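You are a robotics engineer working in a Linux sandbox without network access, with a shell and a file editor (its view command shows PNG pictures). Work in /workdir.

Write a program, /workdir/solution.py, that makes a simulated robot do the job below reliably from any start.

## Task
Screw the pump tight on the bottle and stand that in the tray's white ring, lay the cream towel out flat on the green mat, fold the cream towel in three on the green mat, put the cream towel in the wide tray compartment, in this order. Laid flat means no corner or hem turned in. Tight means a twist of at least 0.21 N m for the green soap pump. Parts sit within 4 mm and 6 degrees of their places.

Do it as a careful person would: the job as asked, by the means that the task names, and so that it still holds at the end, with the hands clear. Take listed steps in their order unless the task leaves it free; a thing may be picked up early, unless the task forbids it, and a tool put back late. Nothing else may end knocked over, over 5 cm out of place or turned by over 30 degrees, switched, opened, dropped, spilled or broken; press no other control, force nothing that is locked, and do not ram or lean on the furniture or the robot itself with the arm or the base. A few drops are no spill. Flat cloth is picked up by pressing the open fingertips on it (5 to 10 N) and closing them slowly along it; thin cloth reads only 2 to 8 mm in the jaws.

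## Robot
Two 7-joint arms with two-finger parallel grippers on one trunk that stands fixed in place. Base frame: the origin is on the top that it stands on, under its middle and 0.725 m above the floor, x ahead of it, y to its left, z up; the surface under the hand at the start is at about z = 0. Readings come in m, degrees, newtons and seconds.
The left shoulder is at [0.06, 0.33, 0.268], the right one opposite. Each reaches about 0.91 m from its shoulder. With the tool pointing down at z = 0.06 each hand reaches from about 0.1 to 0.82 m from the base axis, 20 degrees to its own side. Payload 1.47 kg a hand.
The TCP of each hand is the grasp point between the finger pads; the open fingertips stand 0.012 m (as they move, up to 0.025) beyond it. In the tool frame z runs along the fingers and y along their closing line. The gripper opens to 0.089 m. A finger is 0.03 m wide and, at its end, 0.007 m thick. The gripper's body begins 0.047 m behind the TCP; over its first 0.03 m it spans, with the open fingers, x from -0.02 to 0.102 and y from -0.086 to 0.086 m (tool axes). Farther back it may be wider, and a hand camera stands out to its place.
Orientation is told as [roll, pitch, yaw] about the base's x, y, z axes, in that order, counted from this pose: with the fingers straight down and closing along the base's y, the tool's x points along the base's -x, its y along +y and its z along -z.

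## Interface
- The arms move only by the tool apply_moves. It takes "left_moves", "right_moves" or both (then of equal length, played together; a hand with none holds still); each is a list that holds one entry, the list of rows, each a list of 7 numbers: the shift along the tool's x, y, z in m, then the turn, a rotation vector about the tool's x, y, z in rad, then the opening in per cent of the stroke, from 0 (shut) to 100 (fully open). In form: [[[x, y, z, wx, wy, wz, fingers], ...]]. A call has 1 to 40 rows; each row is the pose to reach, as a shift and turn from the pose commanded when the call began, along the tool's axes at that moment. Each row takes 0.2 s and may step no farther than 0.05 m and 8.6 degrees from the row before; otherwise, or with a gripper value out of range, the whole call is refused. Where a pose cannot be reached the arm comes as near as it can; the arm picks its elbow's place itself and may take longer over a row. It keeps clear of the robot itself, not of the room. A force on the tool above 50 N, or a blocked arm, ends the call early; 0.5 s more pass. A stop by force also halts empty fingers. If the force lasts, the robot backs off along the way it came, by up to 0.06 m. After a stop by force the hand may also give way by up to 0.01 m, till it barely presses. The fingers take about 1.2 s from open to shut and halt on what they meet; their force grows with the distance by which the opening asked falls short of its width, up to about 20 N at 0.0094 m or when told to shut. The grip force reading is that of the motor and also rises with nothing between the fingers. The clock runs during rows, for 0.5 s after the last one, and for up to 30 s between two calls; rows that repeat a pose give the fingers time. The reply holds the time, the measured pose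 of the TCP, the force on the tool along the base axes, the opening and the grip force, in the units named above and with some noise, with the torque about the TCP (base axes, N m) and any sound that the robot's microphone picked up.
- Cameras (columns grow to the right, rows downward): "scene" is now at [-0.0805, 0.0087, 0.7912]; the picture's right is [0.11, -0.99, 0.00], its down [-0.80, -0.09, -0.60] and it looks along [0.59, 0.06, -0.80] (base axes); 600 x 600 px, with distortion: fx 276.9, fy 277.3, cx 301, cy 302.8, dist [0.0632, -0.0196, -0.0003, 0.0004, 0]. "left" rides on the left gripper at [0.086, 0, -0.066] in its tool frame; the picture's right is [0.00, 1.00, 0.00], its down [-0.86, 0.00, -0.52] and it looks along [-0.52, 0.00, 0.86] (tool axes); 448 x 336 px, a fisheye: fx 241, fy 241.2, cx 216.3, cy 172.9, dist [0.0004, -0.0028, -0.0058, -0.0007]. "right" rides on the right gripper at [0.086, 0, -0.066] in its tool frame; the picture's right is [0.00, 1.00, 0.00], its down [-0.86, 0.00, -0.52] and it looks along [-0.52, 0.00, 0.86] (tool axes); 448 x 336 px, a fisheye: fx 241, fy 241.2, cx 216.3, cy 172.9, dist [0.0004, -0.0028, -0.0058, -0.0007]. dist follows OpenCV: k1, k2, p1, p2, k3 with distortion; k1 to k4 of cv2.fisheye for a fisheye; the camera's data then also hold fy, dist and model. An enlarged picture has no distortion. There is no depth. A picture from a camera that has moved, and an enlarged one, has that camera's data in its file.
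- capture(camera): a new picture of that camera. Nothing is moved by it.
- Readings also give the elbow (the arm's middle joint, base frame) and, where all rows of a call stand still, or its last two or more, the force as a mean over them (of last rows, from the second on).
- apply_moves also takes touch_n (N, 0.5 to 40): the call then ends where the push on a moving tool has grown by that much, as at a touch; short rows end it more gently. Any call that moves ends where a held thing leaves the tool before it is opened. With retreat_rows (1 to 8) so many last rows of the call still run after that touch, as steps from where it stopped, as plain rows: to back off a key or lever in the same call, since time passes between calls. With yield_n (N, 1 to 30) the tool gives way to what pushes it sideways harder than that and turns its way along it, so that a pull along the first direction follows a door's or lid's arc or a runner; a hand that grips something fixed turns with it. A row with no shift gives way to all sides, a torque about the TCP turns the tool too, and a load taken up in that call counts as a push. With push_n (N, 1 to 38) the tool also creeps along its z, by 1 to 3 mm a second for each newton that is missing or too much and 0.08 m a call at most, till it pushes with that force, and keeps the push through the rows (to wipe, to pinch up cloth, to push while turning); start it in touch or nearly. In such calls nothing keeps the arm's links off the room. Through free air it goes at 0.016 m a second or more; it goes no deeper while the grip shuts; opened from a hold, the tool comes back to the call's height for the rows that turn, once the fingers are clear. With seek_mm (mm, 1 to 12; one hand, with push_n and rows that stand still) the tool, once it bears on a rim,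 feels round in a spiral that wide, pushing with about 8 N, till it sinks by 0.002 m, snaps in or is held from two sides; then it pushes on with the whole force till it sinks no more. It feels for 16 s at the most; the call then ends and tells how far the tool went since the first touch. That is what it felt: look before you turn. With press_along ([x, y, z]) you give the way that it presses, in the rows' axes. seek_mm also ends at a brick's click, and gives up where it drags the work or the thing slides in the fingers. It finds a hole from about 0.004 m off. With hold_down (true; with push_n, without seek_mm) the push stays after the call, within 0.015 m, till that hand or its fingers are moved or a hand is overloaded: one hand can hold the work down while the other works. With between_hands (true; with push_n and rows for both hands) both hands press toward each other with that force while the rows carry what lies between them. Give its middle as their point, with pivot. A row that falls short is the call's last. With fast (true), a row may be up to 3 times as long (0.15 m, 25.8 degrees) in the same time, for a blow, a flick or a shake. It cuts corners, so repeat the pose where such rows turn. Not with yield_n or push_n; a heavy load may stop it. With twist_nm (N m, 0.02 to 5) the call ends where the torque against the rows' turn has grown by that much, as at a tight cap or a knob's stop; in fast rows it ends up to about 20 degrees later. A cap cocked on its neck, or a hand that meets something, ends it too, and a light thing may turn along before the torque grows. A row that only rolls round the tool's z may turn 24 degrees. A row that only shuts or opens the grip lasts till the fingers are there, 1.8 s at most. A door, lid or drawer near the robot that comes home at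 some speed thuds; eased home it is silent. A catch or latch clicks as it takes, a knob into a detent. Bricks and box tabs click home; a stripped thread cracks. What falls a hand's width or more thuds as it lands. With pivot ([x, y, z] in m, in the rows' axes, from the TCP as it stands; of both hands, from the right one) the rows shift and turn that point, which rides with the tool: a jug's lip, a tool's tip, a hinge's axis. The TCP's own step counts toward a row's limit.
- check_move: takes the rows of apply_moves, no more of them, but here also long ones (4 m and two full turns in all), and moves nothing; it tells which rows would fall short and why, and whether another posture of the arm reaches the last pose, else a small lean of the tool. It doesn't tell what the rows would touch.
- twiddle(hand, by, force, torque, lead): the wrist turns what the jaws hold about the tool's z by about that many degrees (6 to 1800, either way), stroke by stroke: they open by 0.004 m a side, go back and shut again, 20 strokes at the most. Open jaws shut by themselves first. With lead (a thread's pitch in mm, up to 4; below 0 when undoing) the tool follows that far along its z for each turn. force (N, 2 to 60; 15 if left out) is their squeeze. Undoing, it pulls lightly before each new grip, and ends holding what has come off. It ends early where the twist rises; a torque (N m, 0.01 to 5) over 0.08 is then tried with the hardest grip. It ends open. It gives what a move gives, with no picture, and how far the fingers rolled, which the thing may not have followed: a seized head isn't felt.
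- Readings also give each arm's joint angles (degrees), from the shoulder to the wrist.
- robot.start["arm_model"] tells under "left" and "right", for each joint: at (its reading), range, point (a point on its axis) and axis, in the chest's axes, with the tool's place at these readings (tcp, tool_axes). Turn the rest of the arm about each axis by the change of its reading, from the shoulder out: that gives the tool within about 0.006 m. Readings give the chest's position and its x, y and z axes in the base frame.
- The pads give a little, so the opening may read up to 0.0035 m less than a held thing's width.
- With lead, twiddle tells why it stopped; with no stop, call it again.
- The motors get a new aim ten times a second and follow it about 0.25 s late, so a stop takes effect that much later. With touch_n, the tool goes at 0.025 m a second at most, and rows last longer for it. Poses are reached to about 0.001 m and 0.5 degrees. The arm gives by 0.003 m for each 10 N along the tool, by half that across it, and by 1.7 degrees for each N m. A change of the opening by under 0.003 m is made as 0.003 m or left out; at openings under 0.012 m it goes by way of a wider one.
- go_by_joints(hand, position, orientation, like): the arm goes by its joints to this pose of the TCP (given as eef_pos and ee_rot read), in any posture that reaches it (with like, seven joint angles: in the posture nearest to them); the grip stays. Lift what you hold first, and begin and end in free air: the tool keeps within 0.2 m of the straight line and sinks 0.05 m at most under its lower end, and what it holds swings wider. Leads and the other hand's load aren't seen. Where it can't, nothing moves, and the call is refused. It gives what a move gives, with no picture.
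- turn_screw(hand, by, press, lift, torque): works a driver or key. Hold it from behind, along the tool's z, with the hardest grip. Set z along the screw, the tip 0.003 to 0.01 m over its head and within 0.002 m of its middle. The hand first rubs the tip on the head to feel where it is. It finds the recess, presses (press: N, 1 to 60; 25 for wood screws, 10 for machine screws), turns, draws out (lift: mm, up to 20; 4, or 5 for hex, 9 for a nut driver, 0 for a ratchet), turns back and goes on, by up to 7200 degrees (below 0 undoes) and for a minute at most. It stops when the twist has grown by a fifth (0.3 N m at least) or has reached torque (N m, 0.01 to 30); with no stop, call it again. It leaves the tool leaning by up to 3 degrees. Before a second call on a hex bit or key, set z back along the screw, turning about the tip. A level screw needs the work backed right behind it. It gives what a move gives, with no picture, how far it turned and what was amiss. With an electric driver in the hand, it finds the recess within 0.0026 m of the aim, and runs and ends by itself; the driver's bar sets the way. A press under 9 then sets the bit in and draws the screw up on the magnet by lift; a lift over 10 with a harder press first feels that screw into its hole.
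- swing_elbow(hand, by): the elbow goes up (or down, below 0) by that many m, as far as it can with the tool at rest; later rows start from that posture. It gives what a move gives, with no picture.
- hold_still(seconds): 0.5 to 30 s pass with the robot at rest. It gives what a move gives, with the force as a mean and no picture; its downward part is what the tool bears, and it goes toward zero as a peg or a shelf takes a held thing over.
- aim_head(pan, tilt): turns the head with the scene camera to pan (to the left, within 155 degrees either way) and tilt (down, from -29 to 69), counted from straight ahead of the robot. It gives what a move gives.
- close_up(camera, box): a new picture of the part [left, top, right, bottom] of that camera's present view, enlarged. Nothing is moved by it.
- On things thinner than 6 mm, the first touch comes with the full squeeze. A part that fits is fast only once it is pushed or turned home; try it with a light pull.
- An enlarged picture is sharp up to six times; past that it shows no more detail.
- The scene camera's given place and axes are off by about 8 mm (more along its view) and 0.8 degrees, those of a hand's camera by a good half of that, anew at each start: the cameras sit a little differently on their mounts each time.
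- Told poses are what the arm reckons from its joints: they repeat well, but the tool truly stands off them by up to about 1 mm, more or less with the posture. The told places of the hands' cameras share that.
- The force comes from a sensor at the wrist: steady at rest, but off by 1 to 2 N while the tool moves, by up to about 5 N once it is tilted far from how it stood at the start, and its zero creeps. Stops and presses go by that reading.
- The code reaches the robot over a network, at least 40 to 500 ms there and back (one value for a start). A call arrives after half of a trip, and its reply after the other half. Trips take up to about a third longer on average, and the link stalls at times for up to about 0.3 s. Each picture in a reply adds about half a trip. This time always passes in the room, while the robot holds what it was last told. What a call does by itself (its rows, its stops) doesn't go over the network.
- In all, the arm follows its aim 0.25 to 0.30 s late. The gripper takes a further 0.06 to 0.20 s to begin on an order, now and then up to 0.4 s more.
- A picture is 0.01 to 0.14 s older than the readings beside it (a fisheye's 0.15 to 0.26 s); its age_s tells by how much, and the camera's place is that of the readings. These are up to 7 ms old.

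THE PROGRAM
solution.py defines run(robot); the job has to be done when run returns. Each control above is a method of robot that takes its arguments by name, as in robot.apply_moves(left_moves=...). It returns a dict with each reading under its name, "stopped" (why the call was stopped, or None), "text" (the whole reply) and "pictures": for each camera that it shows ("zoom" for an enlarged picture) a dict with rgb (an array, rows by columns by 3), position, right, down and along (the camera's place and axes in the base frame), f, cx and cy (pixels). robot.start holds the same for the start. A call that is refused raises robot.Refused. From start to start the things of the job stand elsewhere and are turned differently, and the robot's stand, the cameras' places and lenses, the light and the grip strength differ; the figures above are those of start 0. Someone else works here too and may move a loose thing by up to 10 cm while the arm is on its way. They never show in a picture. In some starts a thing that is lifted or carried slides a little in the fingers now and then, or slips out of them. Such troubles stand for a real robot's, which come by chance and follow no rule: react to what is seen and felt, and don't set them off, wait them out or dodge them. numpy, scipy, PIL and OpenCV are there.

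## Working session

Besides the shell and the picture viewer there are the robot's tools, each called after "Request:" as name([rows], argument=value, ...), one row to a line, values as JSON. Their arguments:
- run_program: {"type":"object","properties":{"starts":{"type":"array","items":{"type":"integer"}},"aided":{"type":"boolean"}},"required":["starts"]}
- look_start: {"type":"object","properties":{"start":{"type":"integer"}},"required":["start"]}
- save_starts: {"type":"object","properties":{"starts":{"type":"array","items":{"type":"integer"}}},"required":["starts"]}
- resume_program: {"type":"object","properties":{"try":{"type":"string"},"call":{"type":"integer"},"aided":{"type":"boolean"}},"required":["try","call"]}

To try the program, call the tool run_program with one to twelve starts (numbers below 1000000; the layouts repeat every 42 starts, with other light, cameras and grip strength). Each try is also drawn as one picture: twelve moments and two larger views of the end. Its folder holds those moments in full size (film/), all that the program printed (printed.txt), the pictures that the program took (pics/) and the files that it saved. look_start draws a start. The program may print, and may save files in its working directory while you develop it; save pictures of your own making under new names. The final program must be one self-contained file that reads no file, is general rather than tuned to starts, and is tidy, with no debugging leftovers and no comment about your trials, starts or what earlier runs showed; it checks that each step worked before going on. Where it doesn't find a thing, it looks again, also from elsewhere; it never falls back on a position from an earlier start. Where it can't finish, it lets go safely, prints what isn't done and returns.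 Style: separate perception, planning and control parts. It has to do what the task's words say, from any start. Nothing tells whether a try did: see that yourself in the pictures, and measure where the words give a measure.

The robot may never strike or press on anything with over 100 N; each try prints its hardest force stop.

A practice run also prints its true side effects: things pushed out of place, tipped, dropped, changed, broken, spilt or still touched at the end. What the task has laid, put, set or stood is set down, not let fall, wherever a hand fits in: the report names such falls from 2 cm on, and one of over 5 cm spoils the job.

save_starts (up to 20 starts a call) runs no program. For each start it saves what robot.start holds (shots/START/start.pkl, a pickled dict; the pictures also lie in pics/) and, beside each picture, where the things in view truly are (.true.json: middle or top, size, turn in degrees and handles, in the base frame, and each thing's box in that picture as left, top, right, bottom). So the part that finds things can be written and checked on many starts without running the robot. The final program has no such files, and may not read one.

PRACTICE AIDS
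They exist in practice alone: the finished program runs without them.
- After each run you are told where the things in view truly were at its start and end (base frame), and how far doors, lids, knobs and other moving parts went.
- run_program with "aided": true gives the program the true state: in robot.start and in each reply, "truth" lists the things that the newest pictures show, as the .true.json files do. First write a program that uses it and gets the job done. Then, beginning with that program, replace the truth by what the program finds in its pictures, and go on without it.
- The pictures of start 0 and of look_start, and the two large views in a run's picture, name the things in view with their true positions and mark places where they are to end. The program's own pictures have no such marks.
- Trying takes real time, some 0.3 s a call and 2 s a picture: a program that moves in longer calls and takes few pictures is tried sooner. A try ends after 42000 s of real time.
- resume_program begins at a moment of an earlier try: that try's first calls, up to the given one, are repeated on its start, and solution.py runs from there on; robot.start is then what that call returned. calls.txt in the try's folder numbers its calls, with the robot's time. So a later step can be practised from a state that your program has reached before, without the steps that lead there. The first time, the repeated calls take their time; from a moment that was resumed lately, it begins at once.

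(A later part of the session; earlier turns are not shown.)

```bash
cd /workdir; cat src/50_pump.py
```

```text
# ---------------------------------------------------------------- the job: the pump and the bottle

SEATED_TWIST = 0.19
TIGHT_TWIST = 0.30
LEAST_TWIST = 0.24
# How far the pump may be off a guess: in the fingers, lying on a floor and standing upright.
IN_HAND_SPREAD = (0.0006, 0.004, 0.004, 5, 0.5, 8)
LYING_SPREAD = (0.005, 0.0005, 0.005, 1, 8, 12)
UPRIGHT_SPREAD = (0.005, 0.005, 0.005, 1, 1, 20)


class Dispenser:
    """Puts the pump into the bottle, screws it tight and stands the bottle in the ring."""

    def __init__(self, rig, eyes):
        self.rig, self.eyes, self.planner, self.room = rig, eyes, rig.planner, rig.planner.room
        self.joined = self.tight = self.confirmed = self.placed = False
        self.foot = self.ring = self.last_seen = self.held = None
        self.repeats = 0

    def run(self):
        self.placed, self.last_seen, self.rig.tolerance = False, self.room.tray.centre, 0.0
        self.room.things.clear()
        for again in range(8):
            try:
                if again:
                    self.put_back()
                self.attempt()
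                self.placed = True
                return
            except Mishap as mishap:
                print("trying the pump again:", mishap)
        raise Failure("the pump could not be screwed on and stood in the ring")

    def keep(self):
        """Looks whether the bottle still stands in the ring, and stands it there again if not."""
        self.rig.rest_both()
        if self.repeats < 2 and not self.eyes.pump_at_ring():
            self.eyes.follow_tray()
            if not self.eyes.pump_at_ring():
                self.repeats += 1
                self.run()

    def undone(self):
        return ["screwing the pump tight"] * (not self.tight) + ["standing the bottle in the ring"] * (not self.placed)

    def put_back(self):
        """Frees the hands: the pump alone is laid in the tray, the bottle is stood where it stood."""
        rig = self.rig
        for hand in sorted(HANDS, key=rig.gap, reverse=True):
            if rig.holds(hand) and rig.holds(OTHER[hand]):
                self.withdraw(hand)
            elif not rig.holds(hand):
                rig.set_down(hand)
        for hand in filter(rig.holds, HANDS):
            rig.rest(OTHER[hand])
            position, axes = rig.pose(hand)
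            if self.joined:
                self.room.things.clear()
                by_body = rig.gap(hand) > 0.04
                offset = -UP * BODY_BELOW_COLLAR if by_body else position - self.held.pump((position, axes)).collar
                scripts = [[(self.foot + UP * height + turn(UP, yaw) @ offset, turn(UP, yaw) @ axes)
                            for height in (0.2, 0.15 if by_body else COLLAR_ON_THREAD + 0.015)] for yaw in range(0, 360, 20)]
            else:
                scripts = lay_down_scripts(self.held, self.eyes.free_spots(0.075))
            plan = rig.begin(hand, self.planner.one(hand, scripts, rig.joints()))
            rig.move(hand, plan.poses[1], step=0.02)
            self.last_seen = plan.poses[1][0]
            rig.set_down(hand)
        self.room.things.clear()

    def withdraw(self, hand):
        """Opens the fingers and draws them back from the bottle."""
        self.rig.set_fingers([hand], 70, 100)
        position, axes = self.rig.pose(hand)
        self.rig.move(hand, (position - axes[:, 2] * 0.1, axes), step=0.03)

    def attempt(self):
        self.find_ring()
        pump = self.eyes.search("pump", self.spots(self.last_seen), lambda h, spot: self.eyes.pump_near(h, spot, self.joined))
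        self.joined |= pump.upright
        if not self.joined:
            self.find_bottle()
        hand = self.pick(pump)
        if not self.joined:
            self.insert(hand)
        self.take_from_above(hand, self.hand_over(hand))
        if self.tight:
            self.rig.set_fingers([hand], 45, 0)
        else:
            self.tighten(hand)
            self.tight = True
        self.stand_in_ring(hand)

    def spots(self, first):
        tray = self.room.tray
        return [at_height(first, 0.0), *tray.world([0, 0, 0.12, -0.12], [0.15, -0.15, 0, 0]), self.room.mat.centre]

    def find_ring(self):
        spots = self.spots(self.room.tray.centre)
        self.ring = self.eyes.search("ring", spots, lambda hand, spot: self.eyes.ring_near(hand, spot, 0.16))
        self.room.tray = oriented_tray(self.room.tray, self.ring)

    def find_bottle(self):
        self.foot = self.eyes.search("bottle", self.spots(self.room.tray.centre), self.eyes.bottle_near)
        self.room.things["bottle"] = bottle_balls(self.foot)
        for hand in filter(self.rig.holds, HANDS):
            self.rig.rest(OTHER[hand])

    def pick_plans(self, hand, pump, ways):
        """Plans for taking the pump, and their worth with the insertion that is to follow."""
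        now = {hand: self.rig.joints()[hand], OTHER[hand]: REST_POSTURE}
        plans = self.planner.one(hand, [pick_script(pump, *way[:2]) for way in ways], now, [way[2] for way in ways])
        if not plans:
            return -np.inf, plans
        held = Held(plans[0].poses[2], pump)
        scripts = insertion_scripts(held, self.room.floor(pump.collar) if self.joined else self.foot)[0]
        onward = [self.planner.one(hand, scripts[::2], now, ignore=["bottle"]),
                  self.planner.one(hand, [[(self.ring + UP * 0.15, tool(yaw, lean))] for yaw in range(0, 360, 60)
                                          for lean in (0, 22)], now, ignore=["bottle"])]
        return plans[0].merit + sum(found[0].merit if found else -10 for found in onward), plans

    def pick(self, pump):
        """Takes the pump by its collar, from the side; gives the hand that holds it."""
        rig, eyes, ways = self.rig, self.eyes, pick_ways(pump)
        self.last_seen = pump.collar
        options = {hand: self.pick_plans(hand, pump, ways) for hand in HANDS}
        hand = max(HANDS, key=lambda h: options[h][0])
        rig.rest(OTHER[hand])
        rig.set_fingers([hand], 70)
        plan = rig.begin(hand, options[hand][1])
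        views = []
        for pose in plan.poses[:2]:
            rig.carry(hand, pose, step=0.025, rest=1)
            views.append(eyes.pump_view(hand, pump))
            seen = fit_pump(views, pump, UPRIGHT_SPREAD if pump.upright else LYING_SPREAD)
            if seen.match < 0.65:
                raise Mishap("the pump is no longer where it was seen")
            pump = seen
        script = pick_script(pump, *ways[plan.index][:2])
        rig.carry(hand, script[1], grip=60)
        rig.move(hand, script[2], step=0.008, touch_n=6)
        rig.set_fingers([hand], 0)
        self.held = Held(rig.pose(hand), pump)
        self.held.collar[1] = 0.0
        if not 0.024 < rig.gap(hand) < 0.034:
            rig.set_fingers([hand], 70)
            raise Mishap("the fingers missed the collar")
        rig.carry(hand, script[3], step=0.025)
        if self.joined:
            rig.begin(hand, self.planner.one(hand, [[self.held.upright(at_height(pump.collar, 0.22), tool(yaw, -70))]
                                                    for yaw in range(0, 360, 20)], rig.joints()))
        return hand

    def check_hold(self, hand):
        """Looks how the pump sits in the fingers; False if it has slid since it was last seen."""
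        pose = self.rig.pose(hand)
        seen = known = self.held.pump(pose)
        view, closing = self.eyes.pump_view(hand, known), pose[1][:, 1]
        frame = np.column_stack([closing, np.cross(known.stem, closing), known.stem])
        for _ in range(2):
            seen = fit_pump([view], seen, IN_HAND_SPREAD, frame)
        if seen.match < 0.55 or not 0.024 < self.rig.gap(hand) < 0.031:
            raise Mishap("the pump has slipped")
        slide = frame.T @ (seen.collar - known.collar)
        tilt = np.degrees(np.arctan2(seen.stem @ frame[:, 1], seen.stem @ known.stem))
        firm = abs(tilt) < 2.5 and abs(slide[1]) < 0.002 and abs(slide[2]) < 0.005
        share, roll = 0.5 if firm else 1.0, turn(known.stem, bearing(known.axes.T @ seen.nozzle))
        self.held = Held(pose, Pump(known.collar + frame[:, 1:] @ slide[1:] * share, turn(closing, -tilt * share) @ roll @ known.axes))
        return firm

    def press(self, hand, axes, point, clearance=0.003, force=6.0):
        """Lifts the collar clear, brings it over a point and lowers it until it bears; gives where it is then."""
        rig = self.rig
        position, now = rig.pose(hand)
        rise = max(point[2] + clearance - self.held.pump((position, now)).collar[2], 0.003)
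        above = self.held.upright(point, axes)
        rig.move(hand, (position + UP * rise, now), (at_height(above[0], position[2] + rise), above[1]),
                 self.held.upright(point - UP * 0.016, axes), step=0.004, touch_n=force)
        if rig.lost_hold():
            raise Mishap("the pump has slipped")
        return self.held.pump(rig.pose(hand)).collar

    def aim_at_neck(self, hand):
        """Holds the pump over the neck, and makes sure that both are as they were seen; gives the plan."""
        rig = self.rig
        for _ in range(3):
            scripts, costs = insertion_scripts(self.held, self.foot)
            plan = rig.begin(hand, self.planner.one(hand, scripts, rig.joints(), costs, ignore=["bottle"]))
            rig.carry(hand, plan.poses[1], step=0.02, rest=2)
            if not self.check_hold(hand):
                scripts = [[rig.pose(hand)] + script[1:] for script in insertion_scripts(self.held, self.foot)[0]]
                if not self.planner.one(hand, [scripts[plan.index]], rig.joints(), from_here=True, ignore=["bottle"]):
                    continue
                rig.carry(hand, scripts[plan.index][1], step=0.02, rest=2)
                self.check_hold(hand)
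            foot, before = self.eyes.neck_near(hand, self.foot, BOTTLE_CIRCLES, 0.2), self.foot
            if self.confirmed or (foot is not None and np.linalg.norm(foot - before) < 0.005):
                self.confirmed = False
                return plan
            rig.carry(hand, plan.poses[0])
            self.find_bottle()
            self.confirmed = np.linalg.norm(self.foot - before) < 0.005
        raise Mishap("the bottle's neck is not to be seen under the pump")

    def seat(self, hand, axes):
        """With the tube in the neck, presses the collar down round about until it sinks onto the thread."""
        rim, misses = self.foot + UP * COLLAR_ON_RIM, []
        half_way = (COLLAR_ON_THREAD - COLLAR_ON_RIM) / 2
        for probe in range(1, 19):
            offset = self.press(hand, axes, rim + next_probe(misses, 0.0016)) - rim
            if offset[2] < half_way + 0.001 or probe % 6 == 0:
                self.rig.settle(hand)
                if not self.check_hold(hand):
                    misses = []
                    offset = self.press(hand, axes, self.held.pump(self.rig.pose(hand)).collar) - rim
                height = self.held.pump(self.rig.pose(hand)).collar[2] - rim[2]
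                if height < half_way:
                    return height > -0.013
            misses.append((offset, 0.001 if offset[2] < 0.005 else 0.003))
        return False

    def insert(self, hand):
        """Lowers the pump into the neck, presses its collar on the thread and starts it."""
        rig = self.rig
        for again in (True, True, False):
            plan = self.aim_at_neck(hand)
            axes = plan.poses[2][1]
            rig.carry(hand, self.held.upright(self.foot + UP * COLLAR_IN_SIGHT, axes), step=0.01)
            if (rig.move(hand, self.held.upright(self.foot + UP * (COLLAR_ON_RIM + 0.015), axes), step=0.005, touch_n=3.5)
                    and self.seat(hand, axes)):
                self.joined = True
                del self.room.things["bottle"]
                pump = self.held.pump(rig.pose(hand))
                rig.carry(hand, self.held.upright(pump.collar - UP * 0.0005, plan.poses[4][1]), step_angle=4)
                return
            position, now = rig.pose(hand)
            rig.carry(hand, (at_height(position, plan.poses[0][0][2]), now), step=0.015)
            if again:
                self.find_bottle()
        raise Mishap("the pump does not go into the bottle")

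    def hand_over(self, hand):
        """Lifts the bottle by the collar and gives its body to the other hand; gives the pump's place."""
        rig, holder = self.rig, OTHER[hand]
        plans = plan_handover(self.planner, hand, self.held, rig.pose(hand), rig.joints())
        if plans is None:
            raise Mishap("the hands can't meet at the bottle")
        mine, theirs = plans[0].poses, plans[1].poses
        self.last_seen = mine[2][0]
        rig.carry(hand, *mine[1:3], step=0.02, step_angle=6)
        rig.set_fingers([holder], 100)
        rig.begin(holder, [plans[1]])
        self.check_hold(hand)
        rig.carry(hand, self.held.upright(theirs[1][0] + theirs[1][1][:, 2] * 0.004 + UP * BODY_BELOW_COLLAR, mine[2][1]))
        rig.carry(holder, theirs[1], step=0.02)
        rig.set_fingers([holder], 70, 62, 0)
        if rig.gap(holder) < 0.04:
            self.joined = False
            self.room.things["bottle"] = bottle_balls(self.foot)
            rig.move(holder, theirs[0], grip=100)
            raise Mishap("the bottle did not come along")
        pump, (middle, axes) = self.held.pump(rig.pose(hand)), rig.pose(holder)
        pump = Pump(pump.collar + axes[:, 1] * ((middle - pump.collar) @ axes[:, 1]), turn(UP, bearing(pump.nozzle)))
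        rig.set_fingers([hand], 50, 100)
        rig.move(hand, mine[3], step=0.025)
        self.room.things["bottle"] = bottle_balls(pump.collar - UP * COLLAR_ON_THREAD, True)
        return pump

    @staticmethod
    def upright_pump(views, collar):
        guesses = [Pump(collar, turn(UP, yaw)) for yaw in range(0, 360, 15)]
        return fit_pump(views, max(guesses, key=lambda pump: sum(view.match(pump)[0] for view in views)), UPRIGHT_SPREAD)

    def take_from_above(self, hand, pump):
        """Brings the open fingers down round the collar."""
        rig = self.rig
        plan = rig.begin(hand, self.planner.one(hand, screw_scripts(pump), rig.joints(), ignore=["bottle"]))
        del self.room.things["bottle"]
        (grip, axes), views = plan.poses[1], []
        for height in (0.1, 0.035):
            rig.carry(hand, (grip + UP * height, axes), step=0.025, rest=1)
            views.append(self.eyes.pump_view(hand, pump))
        seen = self.upright_pump(views, pump.collar)
        if seen.match < 0.55:
            raise Mishap("the bottle has slipped")
        pump = Pump(seen.collar, turn(UP, bearing(seen.nozzle)))
        rig.carry(hand, screw_scripts(pump)[plan.index][1], step=0.015)
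        self.held = Held(rig.pose(hand), pump)

    def roll(self, hand, angle, step, pitch=THREAD_PITCH, **options):
        """Rolls the tool clockwise along the thread; gives the angle that it went."""
        rig, before = self.rig, self.rig.pose(hand)[1]
        count = int(np.ceil(abs(angle) / step))
        angles = angle * np.arange(1, count + 1) / count
        rig.send({hand: [[0, 0, float(pitch * a / 360), 0, 0, float(np.radians(a)), rig.grip[hand]] for a in angles]}, **options)
        went = bearing((before.T @ rig.pose(hand)[1])[:, 0])
        return angle / 2 + wrap(went - angle / 2)

    def twist(self, hand):
        """The twist between the hands, as both wrists feel it."""
        self.rig.wait(0.6)
        if self.rig.gap(hand) < 0.025 or self.rig.gap(OTHER[hand]) < 0.04:
            raise Mishap("the bottle has slipped")
        return (self.rig.torque(hand)[2] - self.rig.torque(OTHER[hand])[2]) / 2

    def tighten(self, hand):
        """Screws the collar down by half turns, and in small steps from where it seats; ends holding it."""
        rig, seated = self.rig, []
        for _ in range(7):
            rig.wait(0.8)
            slack = (rig.torque(hand)[2] - rig.torque(OTHER[hand])[2]) / 2
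            rig.set_fingers([hand], 45, 0)
            went = 0.0
            while went < 175:
                if not seated:
                    went += max(self.roll(hand, 180 - went, 8, twist_nm=0.15), 0.5)
                    if not rig.stopped():
                        break
                went += self.roll(hand, 4, 2)
                twist = self.twist(hand) - slack
                if seated or twist > SEATED_TWIST:
                    seated.append(twist)
                if sum(t > TIGHT_TWIST for t in seated) > 1 or (len(seated) > 7 and max(seated) > LEAST_TWIST):
                    return
                if len(seated) > 10:
                    raise Mishap("the fingers slip on the collar")
            rig.set_fingers([hand], 100)
            self.roll(hand, -180, 22, pitch=0.0)
            self.held.axes = turn([0, 0, 1], 180) @ self.held.axes
        raise Mishap("the collar does not seat")

    def stand_in_ring(self, hand):
        """Takes the bottle from the holding hand and lowers it into the ring."""
        rig, holder = self.rig, OTHER[hand]
        self.held.collar[:2] = 0.0
        pose = rig.pose(hand)
        pump = self.held.pump(pose)
        grip = ring_grip(self.planner, hand, pose, pump, self.ring, rig.joints())
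        if not np.allclose(grip[1], pose[1]):
            rig.set_fingers([hand], 55)
            rig.carry(hand, grip, step_angle=5)
            rig.set_fingers([hand], 0)
            self.held = Held(rig.pose(hand), pump)
            self.held.collar[1] = 0.0
        self.withdraw(holder)
        self.room.things["bottle"] = bottle_balls(pump.collar - UP * COLLAR_SEATED, True)
        rig.rest(holder)
        del self.room.things["bottle"]
        for _ in range(3):
            scripts = ring_scripts(self.held, self.ring)
            costs = [abs(wrap(bearing(script[0][1][:, 0]) - bearing(rig.pose(hand)[1][:, 0]))) / 200
                     + nozzle_cost(self.held.pump(script[2]), self.room.mat) for script in scripts]
            plans = self.planner.one(hand, [[rig.pose(hand)] + script for script in scripts], rig.joints(), costs, from_here=True)
            plan = plans[0] if plans else rig.begin(hand, self.planner.one(hand, scripts, rig.joints(), costs))
            look, above = scripts[plan.index][:2]
            self.last_seen = self.ring
            rig.carry(hand, look, step=0.025, rest=2)
            ring = self.eyes.ring_near(hand, self.ring, 0.02)
            if ring is None:
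                self.find_ring()
                continue
            self.ring = ring
            rig.carry(hand, self.held.upright(ring + UP * 0.12, above[1]), step=0.02)
            if self.feel_into_ring(hand, above[1]):
                return self.leave_in_ring(hand)
            rig.carry(hand, above, step=0.02)
        raise Mishap("the bottle does not go into the ring")

    def feel_into_ring(self, hand, axes):
        """Feels for the height of the ring's rim, then presses round about until the bottle sinks in."""
        expected, misses = self.ring + UP * (COLLAR_SEATED + 0.01), []
        rim = at_height(expected, self.press(hand, axes, expected + self.room.tray.across * 0.012, 0.008, 3.0)[2])
        for _ in range(12 if abs(rim[2] - expected[2]) < 0.008 else 0):
            offset = self.press(hand, axes, rim + next_probe(misses, 0.004)) - rim
            if offset[2] < -0.006:
                return True
            misses.append((offset, 0.0025))
        return False

    def leave_in_ring(self, hand):
        """Lets go, and looks whether the bottle stands upright in the ring."""
        rig, views = self.rig, []
        pump = Pump(self.ring + UP * COLLAR_SEATED, np.eye(3))
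        rig.set_fingers([hand], 45, 100)
        for rise in (0.035, 0.04):
            rig.carry(hand, (rig.pose(hand)[0] + UP * rise, rig.pose(hand)[1]), step=0.025, rest=1)
            views.append(self.eyes.pump_view(hand, pump))
        seen = self.upright_pump(views, pump.collar)
        if seen.match < 0.6 or np.linalg.norm((seen.collar - pump.collar)[:2]) > 0.007:
            raise Mishap("the bottle does not stand in the ring")
        self.room.nozzle = bearing(seen.nozzle) - self.room.tray.yaw
        self.room.set_tray(self.room.tray)
```

```bash
cd /workdir; cat src/30_arm.py src/35_plan.py src/36_pump_plan.py
```

```text
# ---------------------------------------------------------------- planning: the arms

# Balls that cover the right arm: (link, x, y, z, radius), from the shoulder with all joints at zero.
ARM_BALLS = np.array([
    (0, 0, 0, -0.235, 0.060), (0, 0, 0, -0.160, 0.052), (1, 0, 0, -0.080, 0.052), (1, 0, 0, 0.000, 0.058),
    (2, 0, 0.085, 0.000, 0.055), (2, 0, 0.080, 0.105, 0.052), (2, 0, 0, 0.130, 0.055), (2, 0, 0, 0.210, 0.050),
    (3, 0.045, 0, 0.285, 0.062), (4, 0.050, -0.085, 0.293, 0.052), (4, -0.010, -0.075, 0.385, 0.050),
    (4, -0.025, 0, 0.420, 0.050), (4, -0.025, 0, 0.490, 0.046), (5, -0.025, -0.050, 0.555, 0.042),
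    (5, -0.025, -0.055, 0.635, 0.044), (6, -0.025, 0.010, 0.635, 0.048), (6, -0.101, 0, 0.635, 0.048),
    (6, -0.101, 0, 0.705, 0.044)])
# Balls that cover a gripper and its camera: (x, y, z, radius) in the tool frame.
HAND_BALLS = np.array([
    (0, 0, -0.125, 0.040), (0, 0, -0.1, 0.037), (0, 0, -0.075, 0.030), (0.048, 0, -0.095, 0.022), (0.084, 0, -0.073, 0.024),
    (-0.04, 0, -0.104, 0.03), (0, 0.028, -0.108, 0.026), (0, -0.028, -0.108, 0.026),
    (0, 0.050, -0.062, 0.022), (0, -0.050, -0.062, 0.022), (0, 0.025, -0.020, 0.017), (0, -0.025, -0.020, 0.017)])
BALL_RADII = np.r_[ARM_BALLS[:, 4], HAND_BALLS[:, 3]]
KEPT_RADII = BALL_RADII + 0.017 * (np.arange(len(BALL_RADII)) < 4)          # as the other arm has to keep off them
FIRST_HAND_BALL = len(ARM_BALLS)
FIRST_WRIST_BALL = FIRST_HAND_BALL - 4
FIRST_ELBOW_BALL = 8
# The head's pole with its bracket: (x, y, z, radius).
POLE_BALLS = np.array([(0, 0, 0.03, 0.045), (0, 0, 0.09, 0.04), (0.04, 0, 0.125, 0.026)]
                      + [(-0.01 - 0.17 * z, 0, z, 0.028) for z in np.arange(0.18, 0.7, 0.05)]
                      + [(-0.13, 0, 0.78, 0.09)])
SHOULDER_SWEEP = 0.155          # the room that an arm needs about its shoulder to swing freely
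READY_POSTURE = np.radians([0, -32, 0, 118, 0, 94, 0])
REST_POSTURE = np.radians([0, -32, 0, 100, 0, 40, 0])


def ball_gaps(a, radii_a, b, radii_b):
    """Smallest gap between two sets of balls; the leading axes are batches."""
    distance = np.linalg.norm(a[..., :, None, :] - b[..., None, :, :], axis=-1)
    return (distance - radii_a[:, None] - radii_b[None, :]).min(axis=(-1, -2))


class Arm:
    """Kinematics of one arm. Every method works on a batch of joint vectors."""

    def __init__(self, start, hand):
        model = start["arm_model"][hand]
        chest, origin = np.array(start["chest axes"]).T, np.array(start["chest position"])
        self.hand = hand
        self.limits = np.radians(model["range"])
        self.balls_at_zero = np.zeros((len(ARM_BALLS), 3))
        self._describe(np.array(model["point"]) @ chest.T + origin, np.array(model["axis"]) @ chest.T,
                       chest @ model["tcp"] + origin, chest @ np.array(model["tool_axes"]).T)
        tcp, axes, points, directions, _ = self.forward(-np.radians([model["at"]]))
        self._describe(points[0], directions[0], tcp[0], axes[0])
        self.shoulder = self.points[0]
        self.balls_at_zero = self.shoulder + ARM_BALLS[:, 1:4] * [1, -SIDE[hand], 1]

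    def _describe(self, points, directions, tcp, axes):
        self.points, self.directions, self.tcp = points, unit(directions), tcp
        self.axes = Rotation.from_matrix(axes).as_matrix()
        self.cross = np.array([np.cross(np.eye(3), d) for d in self.directions])

    def forward(self, q):
        """TCP, tool axes, joint points, joint axes and the frames of the links."""
        rotation, shift = np.tile(np.eye(3), (len(q), 1, 1)), np.zeros((len(q), 3))
        points, directions, frames = [], [], []
        for i, k in enumerate(self.cross):
            frames.append((rotation, shift))
            points.append(rotation @ self.points[i] + shift)
            directions.append(rotation @ self.directions[i])
            angle = q[:, i, None, None]
            rotation = rotation @ (np.eye(3) + np.sin(angle) * k + (1 - np.cos(angle)) * (k @ k))
            shift = points[-1] - rotation @ self.points[i]
        return rotation @ self.tcp + shift, rotation @ self.axes, np.stack(points, 1), np.stack(directions, 1), frames

    def balls(self, q):
        tcp, axes, _, _, frames = self.forward(q)
        arm = [frames[int(link)][0] @ centre + frames[int(link)][1]
               for link, centre in zip(ARM_BALLS[:, 0], self.balls_at_zero)]
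        hand = tcp[:, None] + HAND_BALLS[:, :3] @ axes.transpose(0, 2, 1)
        return np.concatenate([np.stack(arm, 1), hand], 1)

    def solve(self, q, position, axes, rounds):
        """Least joint motion from q towards a pose; gives the joints and the miss that is left."""
        for _ in range(rounds):
            tcp, now, points, directions, _ = self.forward(q)
            spin = Rotation.from_matrix(axes @ now.transpose(0, 2, 1)).as_rotvec()
            error = np.concatenate([position - tcp, 0.25 * spin], 1)
            jacobian = np.concatenate([np.cross(directions, tcp[:, None] - points), 0.25 * directions], 2)
            gram = jacobian.transpose(0, 2, 1) @ jacobian + 2e-4 * np.eye(6)
            change = (jacobian @ np.linalg.solve(gram, error[..., None]))[..., 0]
            q = q + change / np.maximum(1.0, np.abs(change).max(1, keepdims=True) / 0.5)
        return q, np.linalg.norm(error, axis=1)

    def postures(self, positions, axes):
        """Postures with the elbow swung variously for each pose, and the pose that each belongs to."""
        swings = np.radians([-100, -70, -40, -15, 15, 40, 70, 100])
        owner = np.repeat(np.arange(len(positions)), len(swings))
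        swing = np.tile(swings, len(positions))
        positions, axes = positions[owner], axes[owner]
        wrist = positions - 0.2 * axes[:, :, 2] - self.shoulder
        sense = self.directions[0, 2]
        azimuth = np.arctan2(wrist[:, 1], wrist[:, 0])
        roll = np.arctan2(axes[:, 1, 0], axes[:, 0, 0]) - azimuth
        far = np.clip((np.linalg.norm(wrist[:, :2], axis=1) - 0.3) / 0.35, 0, 1)
        q = np.stack([sense * (azimuth + swing * (1 - 0.7 * far)), -0.6 + 1.2 * far, -sense * swing * 0.8,
                      2.3 - 1.5 * far, 0 * far, 1.3 + 0 * far, -sense * wrap(roll, 2 * np.pi)], 1)
        q, miss = self.solve(q, positions, axes, 24)
        q = wrap(q, 2 * np.pi)
        good = (miss < 1e-3) & (self.room_in_joints(q) > 0.03) & (np.abs(q[:, 4]) < 2.6)
        return q[good], owner[good]

    def room_in_joints(self, q):
        room = np.minimum(q - self.limits[:, 0], self.limits[:, 1] - q)
        return np.minimum(room.min(1), q[:, 3] - 0.12)

    def clearance(self, balls):
        """Smallest gap of the arm to itself, the other shoulder, the pole and the table."""
        radii, elbow, wrist, hand = BALL_RADII, FIRST_ELBOW_BALL, FIRST_WRIST_BALL, FIRST_HAND_BALL
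        gaps = [ball_gaps(balls[:, wrist:], radii[wrist:], balls[:, :elbow], radii[:elbow]),
                ball_gaps(balls[:, hand:], radii[hand:], balls[:, elbow:wrist + 2], radii[elbow:wrist + 2]) + 0.01,
                ball_gaps(balls[:, wrist:], radii[wrist:], self.shoulder[None] * [1, -1, 1], np.array([SHOULDER_SWEEP])),
                ball_gaps(balls[:, 4:], radii[4:], POLE_BALLS[:, :3], POLE_BALLS[:, 3]),
                (balls[:, 4:hand, 2] - radii[4:hand]).min(1) - 0.01,
                (balls[:, hand:-2, 2] - radii[hand:-2]).min(1) + 0.005]
        return np.min(gaps, axis=0)


# ---------------------------------------------------------------- planning: motions

class Room:
    """Where the arms may go: low over the known work area only, and clear of the things in it."""

    SAFE_HEIGHT = 0.36
    LOW_HEIGHT = 0.05
    BOTTLE_MARGIN = 0.008

    def __init__(self):
        self.mat = self.tray = self.clutter = None
        self.things, self.misses = {}, []
        self.nozzle = 0.0           # the bearing of the pump's nozzle in the tray, once the bottle stands in the ring

    def set_tray(self, tray):
        """Takes in a new place of the tray, with the bottle in its ring."""
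        self.tray, foot = tray, tray.world(*RING_IN_TRAY, TRAY_FLOOR)
        head = [[*(foot + UP * 0.112), 0.022], [*(foot + UP * 0.126 + heading(tray.yaw + self.nozzle) * 0.022), 0.018]]
        self.things["bottle"] = np.vstack([bottle_balls(foot), head]) + [0, 0, 0, self.BOTTLE_MARGIN]

    def floor(self, point):
        """The point on the tray's floor or on the table that lies under a point."""
        return at_height(point, TRAY_FLOOR if self.tray.distance(point) < 0 else 0.0)

    def gap(self, balls, ignore=()):
        centres, radii = balls[:, 4:], BALL_RADII[4:]
        x, y, z = centres[..., 0], centres[..., 1], centres[..., 2] - radii
        within = np.minimum(0.62 - np.abs(y) - radii, 0.95 - x - radii)
        low = np.minimum(np.minimum(0.43 - x - radii, x - radii + 0.17), z - self.LOW_HEIGHT)
        if self.mat is not None:
            off = self.mat.distance(centres)
            low = np.maximum(low, np.maximum(0.06 - off, np.minimum(0.11 - off - radii, z - self.LOW_HEIGHT)))
        if self.tray is not None:
            near = 0.33 - self.tray.distance(centres) - radii
            low = np.maximum(low, near)
            if abs(self.tray.centre[1]) > 0.25:
                within = np.where(y * self.tray.centre[1] > 0, np.maximum(within, near), within)
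        gaps = [within.min(1), np.maximum(low, z - self.SAFE_HEIGHT).min(1)]
        if self.tray is not None:
            gaps.append(np.maximum(self.tray.distance(centres) - radii, z - 0.015)[:, :-2].min(1))
        if self.clutter is not None:
            gaps.append(np.maximum(self.clutter.distance(centres) - radii, z - 0.04).min(1))
        for name, thing in self.things.items():
            if name not in ignore:
                gaps.append(ball_gaps(centres, radii, thing[:, :3], thing[:, 3]))
        return np.min(gaps, axis=0)


class Plan:
    """One chosen way through a script: its number, its poses and the joints along them; `stops` ties these together."""

    def __init__(self, index, poses, joints, merit, counts):
        self.index, self.poses, self.joints, self.merit = index, poses, joints, merit
        self.stops = np.cumsum([0] + counts)


class Planner:
    """Chooses among scripts (lists of tool poses) by rehearsing them on the model of the arms."""

    def __init__(self, start, room):
        self.arms = {hand: Arm(start, hand) for hand in HANDS}
        self.room, self.refused = room, {hand: np.zeros((0, 7)) for hand in HANDS}

    def bar(self, hand, posture):
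        """Notes a posture that the robot would not go to or go on from, so that plans avoid it."""
        self.refused[hand] = np.vstack([self.refused[hand], posture])

    @staticmethod
    def _counts(*script_sets):
        return [max(steps_between(s[i], s[i + 1], 0.07, 16.0) for scripts in script_sets for s in scripts)
                for i in range(len(script_sets[0][0]) - 1)]

    def _rehearse(self, hand, scripts, counts, now, from_here, costs, ignore, other):
        """Feasible runs of the scripts, best first: script numbers, joints, balls and merits."""
        arm = self.arms[hand]
        paths = [s[:1] + [pose for a, b, n in zip(s, s[1:], counts) for pose in interpolate(a, b, n)] for s in scripts]
        positions = np.array([[pose[0] for pose in path] for path in paths])
        axes = np.array([[pose[1] for pose in path] for path in paths])
        if from_here:
            q, owner = np.tile(now, (len(scripts), 1)), np.arange(len(scripts))
        else:
            q, owner = arm.postures(positions[:, 0], axes[:, 0])
        other_balls = None if other is None else self.arms[OTHER[hand]].balls(other[None])[0]
        joints, balls = np.zeros((len(q), 0, 7)), np.zeros((len(q), 0, len(BALL_RADII), 3))
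        ease = np.tile([1.0, 1.0], (len(q), 1))
        for k in range(positions.shape[1]):
            if not len(q):
                break
            q, miss = arm.solve(q, positions[owner, k], axes[owner, k], 4 if k else 8)
            b = arm.balls(q)
            gap = np.minimum(arm.clearance(b), self.room.gap(b, ignore))
            if other_balls is not None:
                gap = np.minimum(gap, ball_gaps(b, BALL_RADII, other_balls, KEPT_RADII))
            if k or not from_here:
                ease = np.minimum(ease, np.stack([gap, arm.room_in_joints(q)], 1))
            keep = (miss < 0.004) & (ease[:, 0] > 0) & (ease[:, 1] > 0.01)
            joints, balls = np.concatenate([joints, q[:, None]], 1)[keep], np.concatenate([balls, b[:, None]], 1)[keep]
            q, owner, ease = q[keep], owner[keep], ease[keep]
        if not len(q):
            return owner, joints, balls, np.zeros(0)
        merit = (40 * np.minimum(ease[:, 0], 0.035) + 3 * np.minimum(ease[:, 1], 0.35) + 25 * np.minimum(ease[:, 1] - 0.1, 0)
                 + 4 * np.minimum(balls[:, :, FIRST_ELBOW_BALL, 2].min(1), 0.52)
                 - 0.12 * np.linalg.norm(joints[:, 0] - now, axis=1) - np.asarray(costs)[owner])
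        merit -= 4 * np.sum(np.abs(joints[:, :1, :6] - self.refused[hand][:, :6]).max(-1) < 0.4, axis=1)
        order = np.argsort(-merit)
        return owner[order], joints[order], balls[order], merit[order]

    def one(self, hand, scripts, now, costs=None, from_here=False, ignore=()):
        """Plans for one hand, best first, while the other arm stays where it is."""
        costs = np.zeros(len(scripts)) if costs is None else costs
        counts = self._counts(scripts)
        owner, joints, _, merit = self._rehearse(hand, scripts, counts, now[hand], from_here, costs, ignore, now[OTHER[hand]])
        return [Plan(int(i), scripts[i], q, m, counts) for i, q, m in zip(owner, joints, merit)]

    def both(self, scripts, now, costs=None, from_here=(), ignore=()):
        """The best pair of plans for both hands moving together, or None."""
        counts = self._counts(*scripts.values())
        runs = {}
        for hand in HANDS:
            cost = np.zeros(len(scripts[hand])) if costs is None else costs[hand]
            run = self._rehearse(hand, scripts[hand], counts, now[hand], hand in from_here, cost, ignore, None)
            if not len(run[0]):
                return None
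            spread = np.argsort([np.sum(run[0][:i] == script) for i, script in enumerate(run[0])], kind="stable")
            runs[hand] = [part[spread[:36]] for part in run]
        left, right = runs["left"], runs["right"]
        first = FIRST_ELBOW_BALL
        outer = slice(first, None)
        gaps = np.array([ball_gaps(b[None, :, outer], BALL_RADII[outer], right[2][:, :, outer], BALL_RADII[outer]).min(1)
                         for b in left[2]])
        for hand, shape in (("left", (-1, 1)), ("right", (1, -1))):
            base = runs[OTHER[hand]][2][0, 0, :first]
            gaps = np.minimum(gaps, ball_gaps(runs[hand][2], BALL_RADII, base, KEPT_RADII[:first]).min(1).reshape(shape))
        merit = np.where(gaps > 0.008, left[3][:, None] + right[3][None, :] + 60 * np.minimum(gaps, 0.04), -np.inf)
        best = np.unravel_index(np.argmax(merit), merit.shape)
        if not np.isfinite(merit[best]):
            return None
        return {hand: Plan(int(runs[hand][0][i]), scripts[hand][runs[hand][0][i]], runs[hand][1][i], merit[best], counts)
                for hand, i in zip(HANDS, best)}

    def swing_gap(self, hand, start, goal, other, ignore=()):
        """Smallest gap on the way when all joints go evenly from one posture to another."""
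        arm = self.arms[hand]
        balls = arm.balls(np.linspace(start, goal, 24)[1:-1])
        other_balls = self.arms[OTHER[hand]].balls(other[None])[0]
        return min(arm.clearance(balls).min(), self.room.gap(balls, ignore).min(),
                   ball_gaps(balls, BALL_RADII, other_balls, BALL_RADII).min())

    def route(self, hand, goal, now, ignore=(), detour=False):
        """Postures that lead to the goal posture: straight if that is clear, else by a higher way, else none."""
        arm, start, other = self.arms[hand], now[hand], now[OTHER[hand]]
        if not detour and self.swing_gap(hand, start, goal, other, ignore) > 0.012:
            return [goal]
        ends = np.array([start, goal])
        tcp, axes = arm.forward(ends)[:2]
        raised, _ = arm.solve(ends, np.column_stack([tcp[:, :2], np.maximum(tcp[:, 2] + 0.05, 0.36)]), axes, 12)
        raised = np.where(arm.room_in_joints(raised)[:, None] > 0, raised, ends)
        rests = [np.r_[READY_POSTURE[:6], roll] for roll in (0.0, np.clip(start[6], -2, 2), np.clip(goal[6], -2, 2))]
        routes = [] if detour else [[], [raised[0]], [raised[1]], [raised[0], raised[1]]]
        routes += [[rest] for rest in rests] + [[raised[0], rest, raised[1]] for rest in rests]
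        gaps = np.array([min(self.swing_gap(hand, a, b, other, ignore) for a, b in zip([start] + stops, stops + [goal]))
                         for stops in routes])
        best = np.argmax(np.minimum(gaps, 0.015) - 0.001 * np.array([len(stops) for stops in routes]))
        return routes[best] + [goal] if gaps[best] > min(0.0, self.swing_gap(hand, start, start, other, ignore)) - 0.003 else []

    def legs(self, hand, start, goal):
        """Postures on the even way from one to another, so many that the tool goes fairly straight between them."""
        for count in range(1, 6):
            way = self.arms[hand].forward(np.linspace(start, goal, 8 * count + 1))[0]
            parts = [way[8 * k:8 * k + 9] for k in range(count)]
            if all(np.linalg.norm(part - np.linspace(part[0], part[-1], 9), axis=1).max() < 0.16
                   and part[:, 2].min() > part[[0, -1], 2].min() - 0.035 for part in parts):
                break
        return np.linspace(start, goal, count + 1)[1:]

    def reachable(self, hand, plans, now):
        """The best of the plans to whose beginning there is a route, or None."""
        return next((plan for plan in plans[:1] + plans[1:24:4] if self.route(hand, plan.joints[0], now)), None)


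# ---------------------------------------------------------------- planning: the pump and the bottle

COLLAR_ON_RIM = 0.0985          # heights of the collar's middle over the floor that the bottle stands on
COLLAR_ON_THREAD = 0.092
COLLAR_SEATED = 0.088
COLLAR_IN_SIGHT = 0.2
SIDE_GRIP_LEAN = 20.0
GRIP_ABOVE_COLLAR = 0.016
BODY_BELOW_COLLAR = 0.056
THREAD_PITCH = 0.004


class Held:
    """The pump as it sits in a hand."""

    def __init__(self, pose, pump):
        self.collar, self.axes = pose[1].T @ (pump.collar - pose[0]), pose[1].T @ pump.axes

    def pump(self, pose):
        return Pump(pose[0] + pose[1] @ self.collar, pose[1] @ self.axes)

    def pointing(self, stem, collar, axes):
        """The tool pose close to `axes` that gives the pump's stem a direction and puts its collar at a point."""
        axes = Rotation.align_vectors([stem], [axes @ self.axes[:, 2]])[0].as_matrix() @ axes
        return collar - axes @ self.collar, axes

    def upright(self, collar, axes):
        return self.pointing(UP, collar, axes)

    def sighting(self, target, height, axes, through):
        """The upright pose, with the collar at a height, that shows a target in line with a point of the tool frame."""
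        position, axes = self.upright(UP * height, axes)
        eye, sight = position + axes @ CAMERA_IN_TOOL, axes @ (through - CAMERA_IN_TOOL)
        return position + target - eye - sight * (target[2] - eye[2]) / sight[2], axes


def bottle_balls(foot, with_pump=False):
    sizes = [(0.02, 0.028), (0.05, 0.028), (0.08, 0.02)] + [(0.11, 0.03)] * with_pump
    return np.array([[*(foot + UP * height), radius] for height, radius in sizes])


def side_grip(pump, way, lean):
    """The pose that takes the collar from a side, with the camera at the head's end."""
    way = unit(way - pump.stem * (way @ pump.stem))
    axes = turn(np.cross(way, pump.stem), -lean) @ np.column_stack([pump.stem, np.cross(way, pump.stem), way])
    return pump.collar - axes[:, 2] * COLLAR_RADIUS + pump.stem * 0.002, axes


def pick_ways(pump):
    """Directions and leans for taking the collar, each with its cost."""
    if pump.upright:
        return [(heading(yaw), SIDE_GRIP_LEAN, 0.0) for yaw in range(0, 360, 20)]
    return [(turn(pump.stem, roll) @ -UP, lean, abs(lean - SIDE_GRIP_LEAN) / 15 + abs(roll) / 8)
            for lean in (20, 10, 30, 0, -20) for roll in (0, -12, 12)]


def pick_script(pump, way, lean):
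    grip, axes = side_grip(pump, way, lean)
    near = grip - unit(way) * 0.05
    hover = near + UP * 0.06
    return [(hover, axes), (near, axes), (grip, axes), (at_height(grip, 0.2), axes)]


def lay_down_scripts(held, spots):
    """Ways of laying the pump down at one of the spots so that it is easily taken again."""
    scripts = []
    for spot, yaw in itertools.product(spots, range(0, 360, 45)):
        stem = heading(yaw)
        pose = held.pointing(stem, spot + UP * COLLAR_RADIUS + stem * 0.015, tool(yaw + 180))
        again = side_grip(held.pump(pose), -UP, SIDE_GRIP_LEAN)
        scripts.append([(pose[0] + UP * 0.16, pose[1]), (pose[0] + UP * 0.02, pose[1]), again])
    return scripts


def insertion_scripts(held, foot):
    """Ways of bringing the pump down on the neck, starting it on the thread and lifting the bottle, with their costs."""
    scripts, costs = [], []
    for yaw, twist in itertools.product(range(0, 360, 15), (30, 0)):
        axes = tool(yaw, SIDE_GRIP_LEAN - 90)
        down = [held.upright(foot + UP * z, turn(UP, -less) @ axes)
                for z, less in ((COLLAR_IN_SIGHT, 0), (COLLAR_ON_THREAD, 0), (COLLAR_ON_THREAD, twist), (0.17, twist))]
        looks = [held.sighting(foot + UP * NECK_HEIGHT, foot[2] + z, axes, [0, 0, -0.01]) for z in (0.25, COLLAR_IN_SIGHT)]
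        scripts.append(looks + down)
        costs.append(0.0 if twist else 1.0)
    return scripts, costs


def screw_scripts(pump):
    """Half a turn with the fingers down over the head and the nozzle out between them."""
    grip, nozzle = pump.collar + UP * GRIP_ABOVE_COLLAR, bearing(pump.nozzle)
    return [[(grip + UP * 0.1, tool(yaw)), (grip, tool(yaw)), (grip, tool(yaw - 90)), (grip, tool(yaw - 178))]
            for yaw in (nozzle, nozzle + 180)]


def holder_scripts(collar):
    """Ways of closing in on the bottle's body with the fingers level."""
    body = collar - UP * BODY_BELOW_COLLAR
    return [[(body - heading(way) * back, tool(way, 90)) for back in (0.1, 0.004)] for way in range(0, 360, 15)]


def plan_handover(planner, hand, held, pose, now):
    """Plans lifting the bottle to where the other hand can hold its body and this one can then turn the collar."""
    holder, collar = OTHER[hand], held.pump(pose).collar
    lifted, options = held.upright(at_height(collar, max(0.17, collar[2])), pose[1]), []
    angles = np.array([0, -35, 35, -70, 70, -110, 110])
    for share, height in itertools.product((0.0, 0.35, 0.7, 1.0), (0.24, 0.3)):
        spot = at_height(collar + (np.array([0.42, 0.0, 0.0]) - collar) * share, height)
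        shows = [held.upright(spot, turn(UP, angle) @ pose[1]) for angle in angles]
        scripts = [[pose, lifted, show, (show[0] - unit(show[1][:, 2] * [1, 1, 0]) * 0.07, show[1])] for show in shows]
        for mine in planner.one(hand, scripts, now, np.abs(angles) / 350, from_here=True)[:3]:
            showing = {**now, hand: mine.joints[mine.stops[2]]}
            theirs = planner.reachable(holder, planner.one(holder, holder_scripts(spot), showing), showing)
            if theirs:
                after = {hand: mine.joints[-1], holder: theirs.joints[-1]}
                screw = planner.reachable(hand, planner.one(hand, screw_scripts(held.pump(mine.poses[2])), after), after)
                if screw:
                    options.append((mine.merit + theirs.merit + screw.merit - 1.2 * share - 12 * height, mine, theirs))
    return max(options, key=lambda option: option[0])[1:] if options else None


def ring_scripts(held, ring):
    """Ways of carrying the bottle to where the camera sees the ring past it, and of lowering it into the ring."""
    return [[held.sighting(ring, 0.17, tool(yaw), CAMERA_IN_TOOL + [0, 0, 1])]
            + [held.upright(ring + UP * z, tool(yaw)) for z in (0.13, COLLAR_SEATED, 0.165)] for yaw in range(0, 360, 20)]


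def nozzle_cost(pump, mat):
    """How much the nozzle would be in the way of hands that work on the mat."""
    towards = pump.nozzle @ unit(at_height(mat.centre - pump.collar, 0.0))
    return 1.5 * max(towards + 0.5, 0) * (mat.distance(pump.collar) < 0.08)


def ring_grip(planner, hand, pose, pump, ring, now):
    """The grip on the collar, leaning no more than need be, from which the ring is best reached."""
    options = [(-np.inf, pose)]
    for lean in (0, -22, 22, -40, 40):
        spin = turn(pose[1][:, 1], lean)
        grip = pump.collar + spin @ (pose[0] - pump.collar), spin @ pose[1]
        plans = planner.one(hand, ring_scripts(Held(grip, pump), ring), {**now, OTHER[hand]: REST_POSTURE})
        if plans and (lean == 0 or planner.one(hand, [[pose, grip]], now, from_here=True)):
            options.append((plans[0].merit - abs(lean) / 30, grip))
    return max(options, key=lambda option: option[0])[1]


def next_probe(misses, spread):
    """The level offset at which a hole most likely lies, after misses (offset, how far off it must have been)."""
    grid = np.stack(np.meshgrid(*[np.linspace(-3.5, 3.5, 43) * spread] * 2), -1).reshape(-1, 2)
    odds = np.exp(-np.sum(grid ** 2, 1) / (2 * spread ** 2))
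    for offset, capture in misses:
        odds *= 1 - 0.93 * np.exp(-(np.sum((grid - offset[:2]) ** 2, 1) / capture ** 2) ** 2)
    return at_height(grid[ndimage.gaussian_filter(odds.reshape(43, 43), 2.0).argmax()], 0.0)
```

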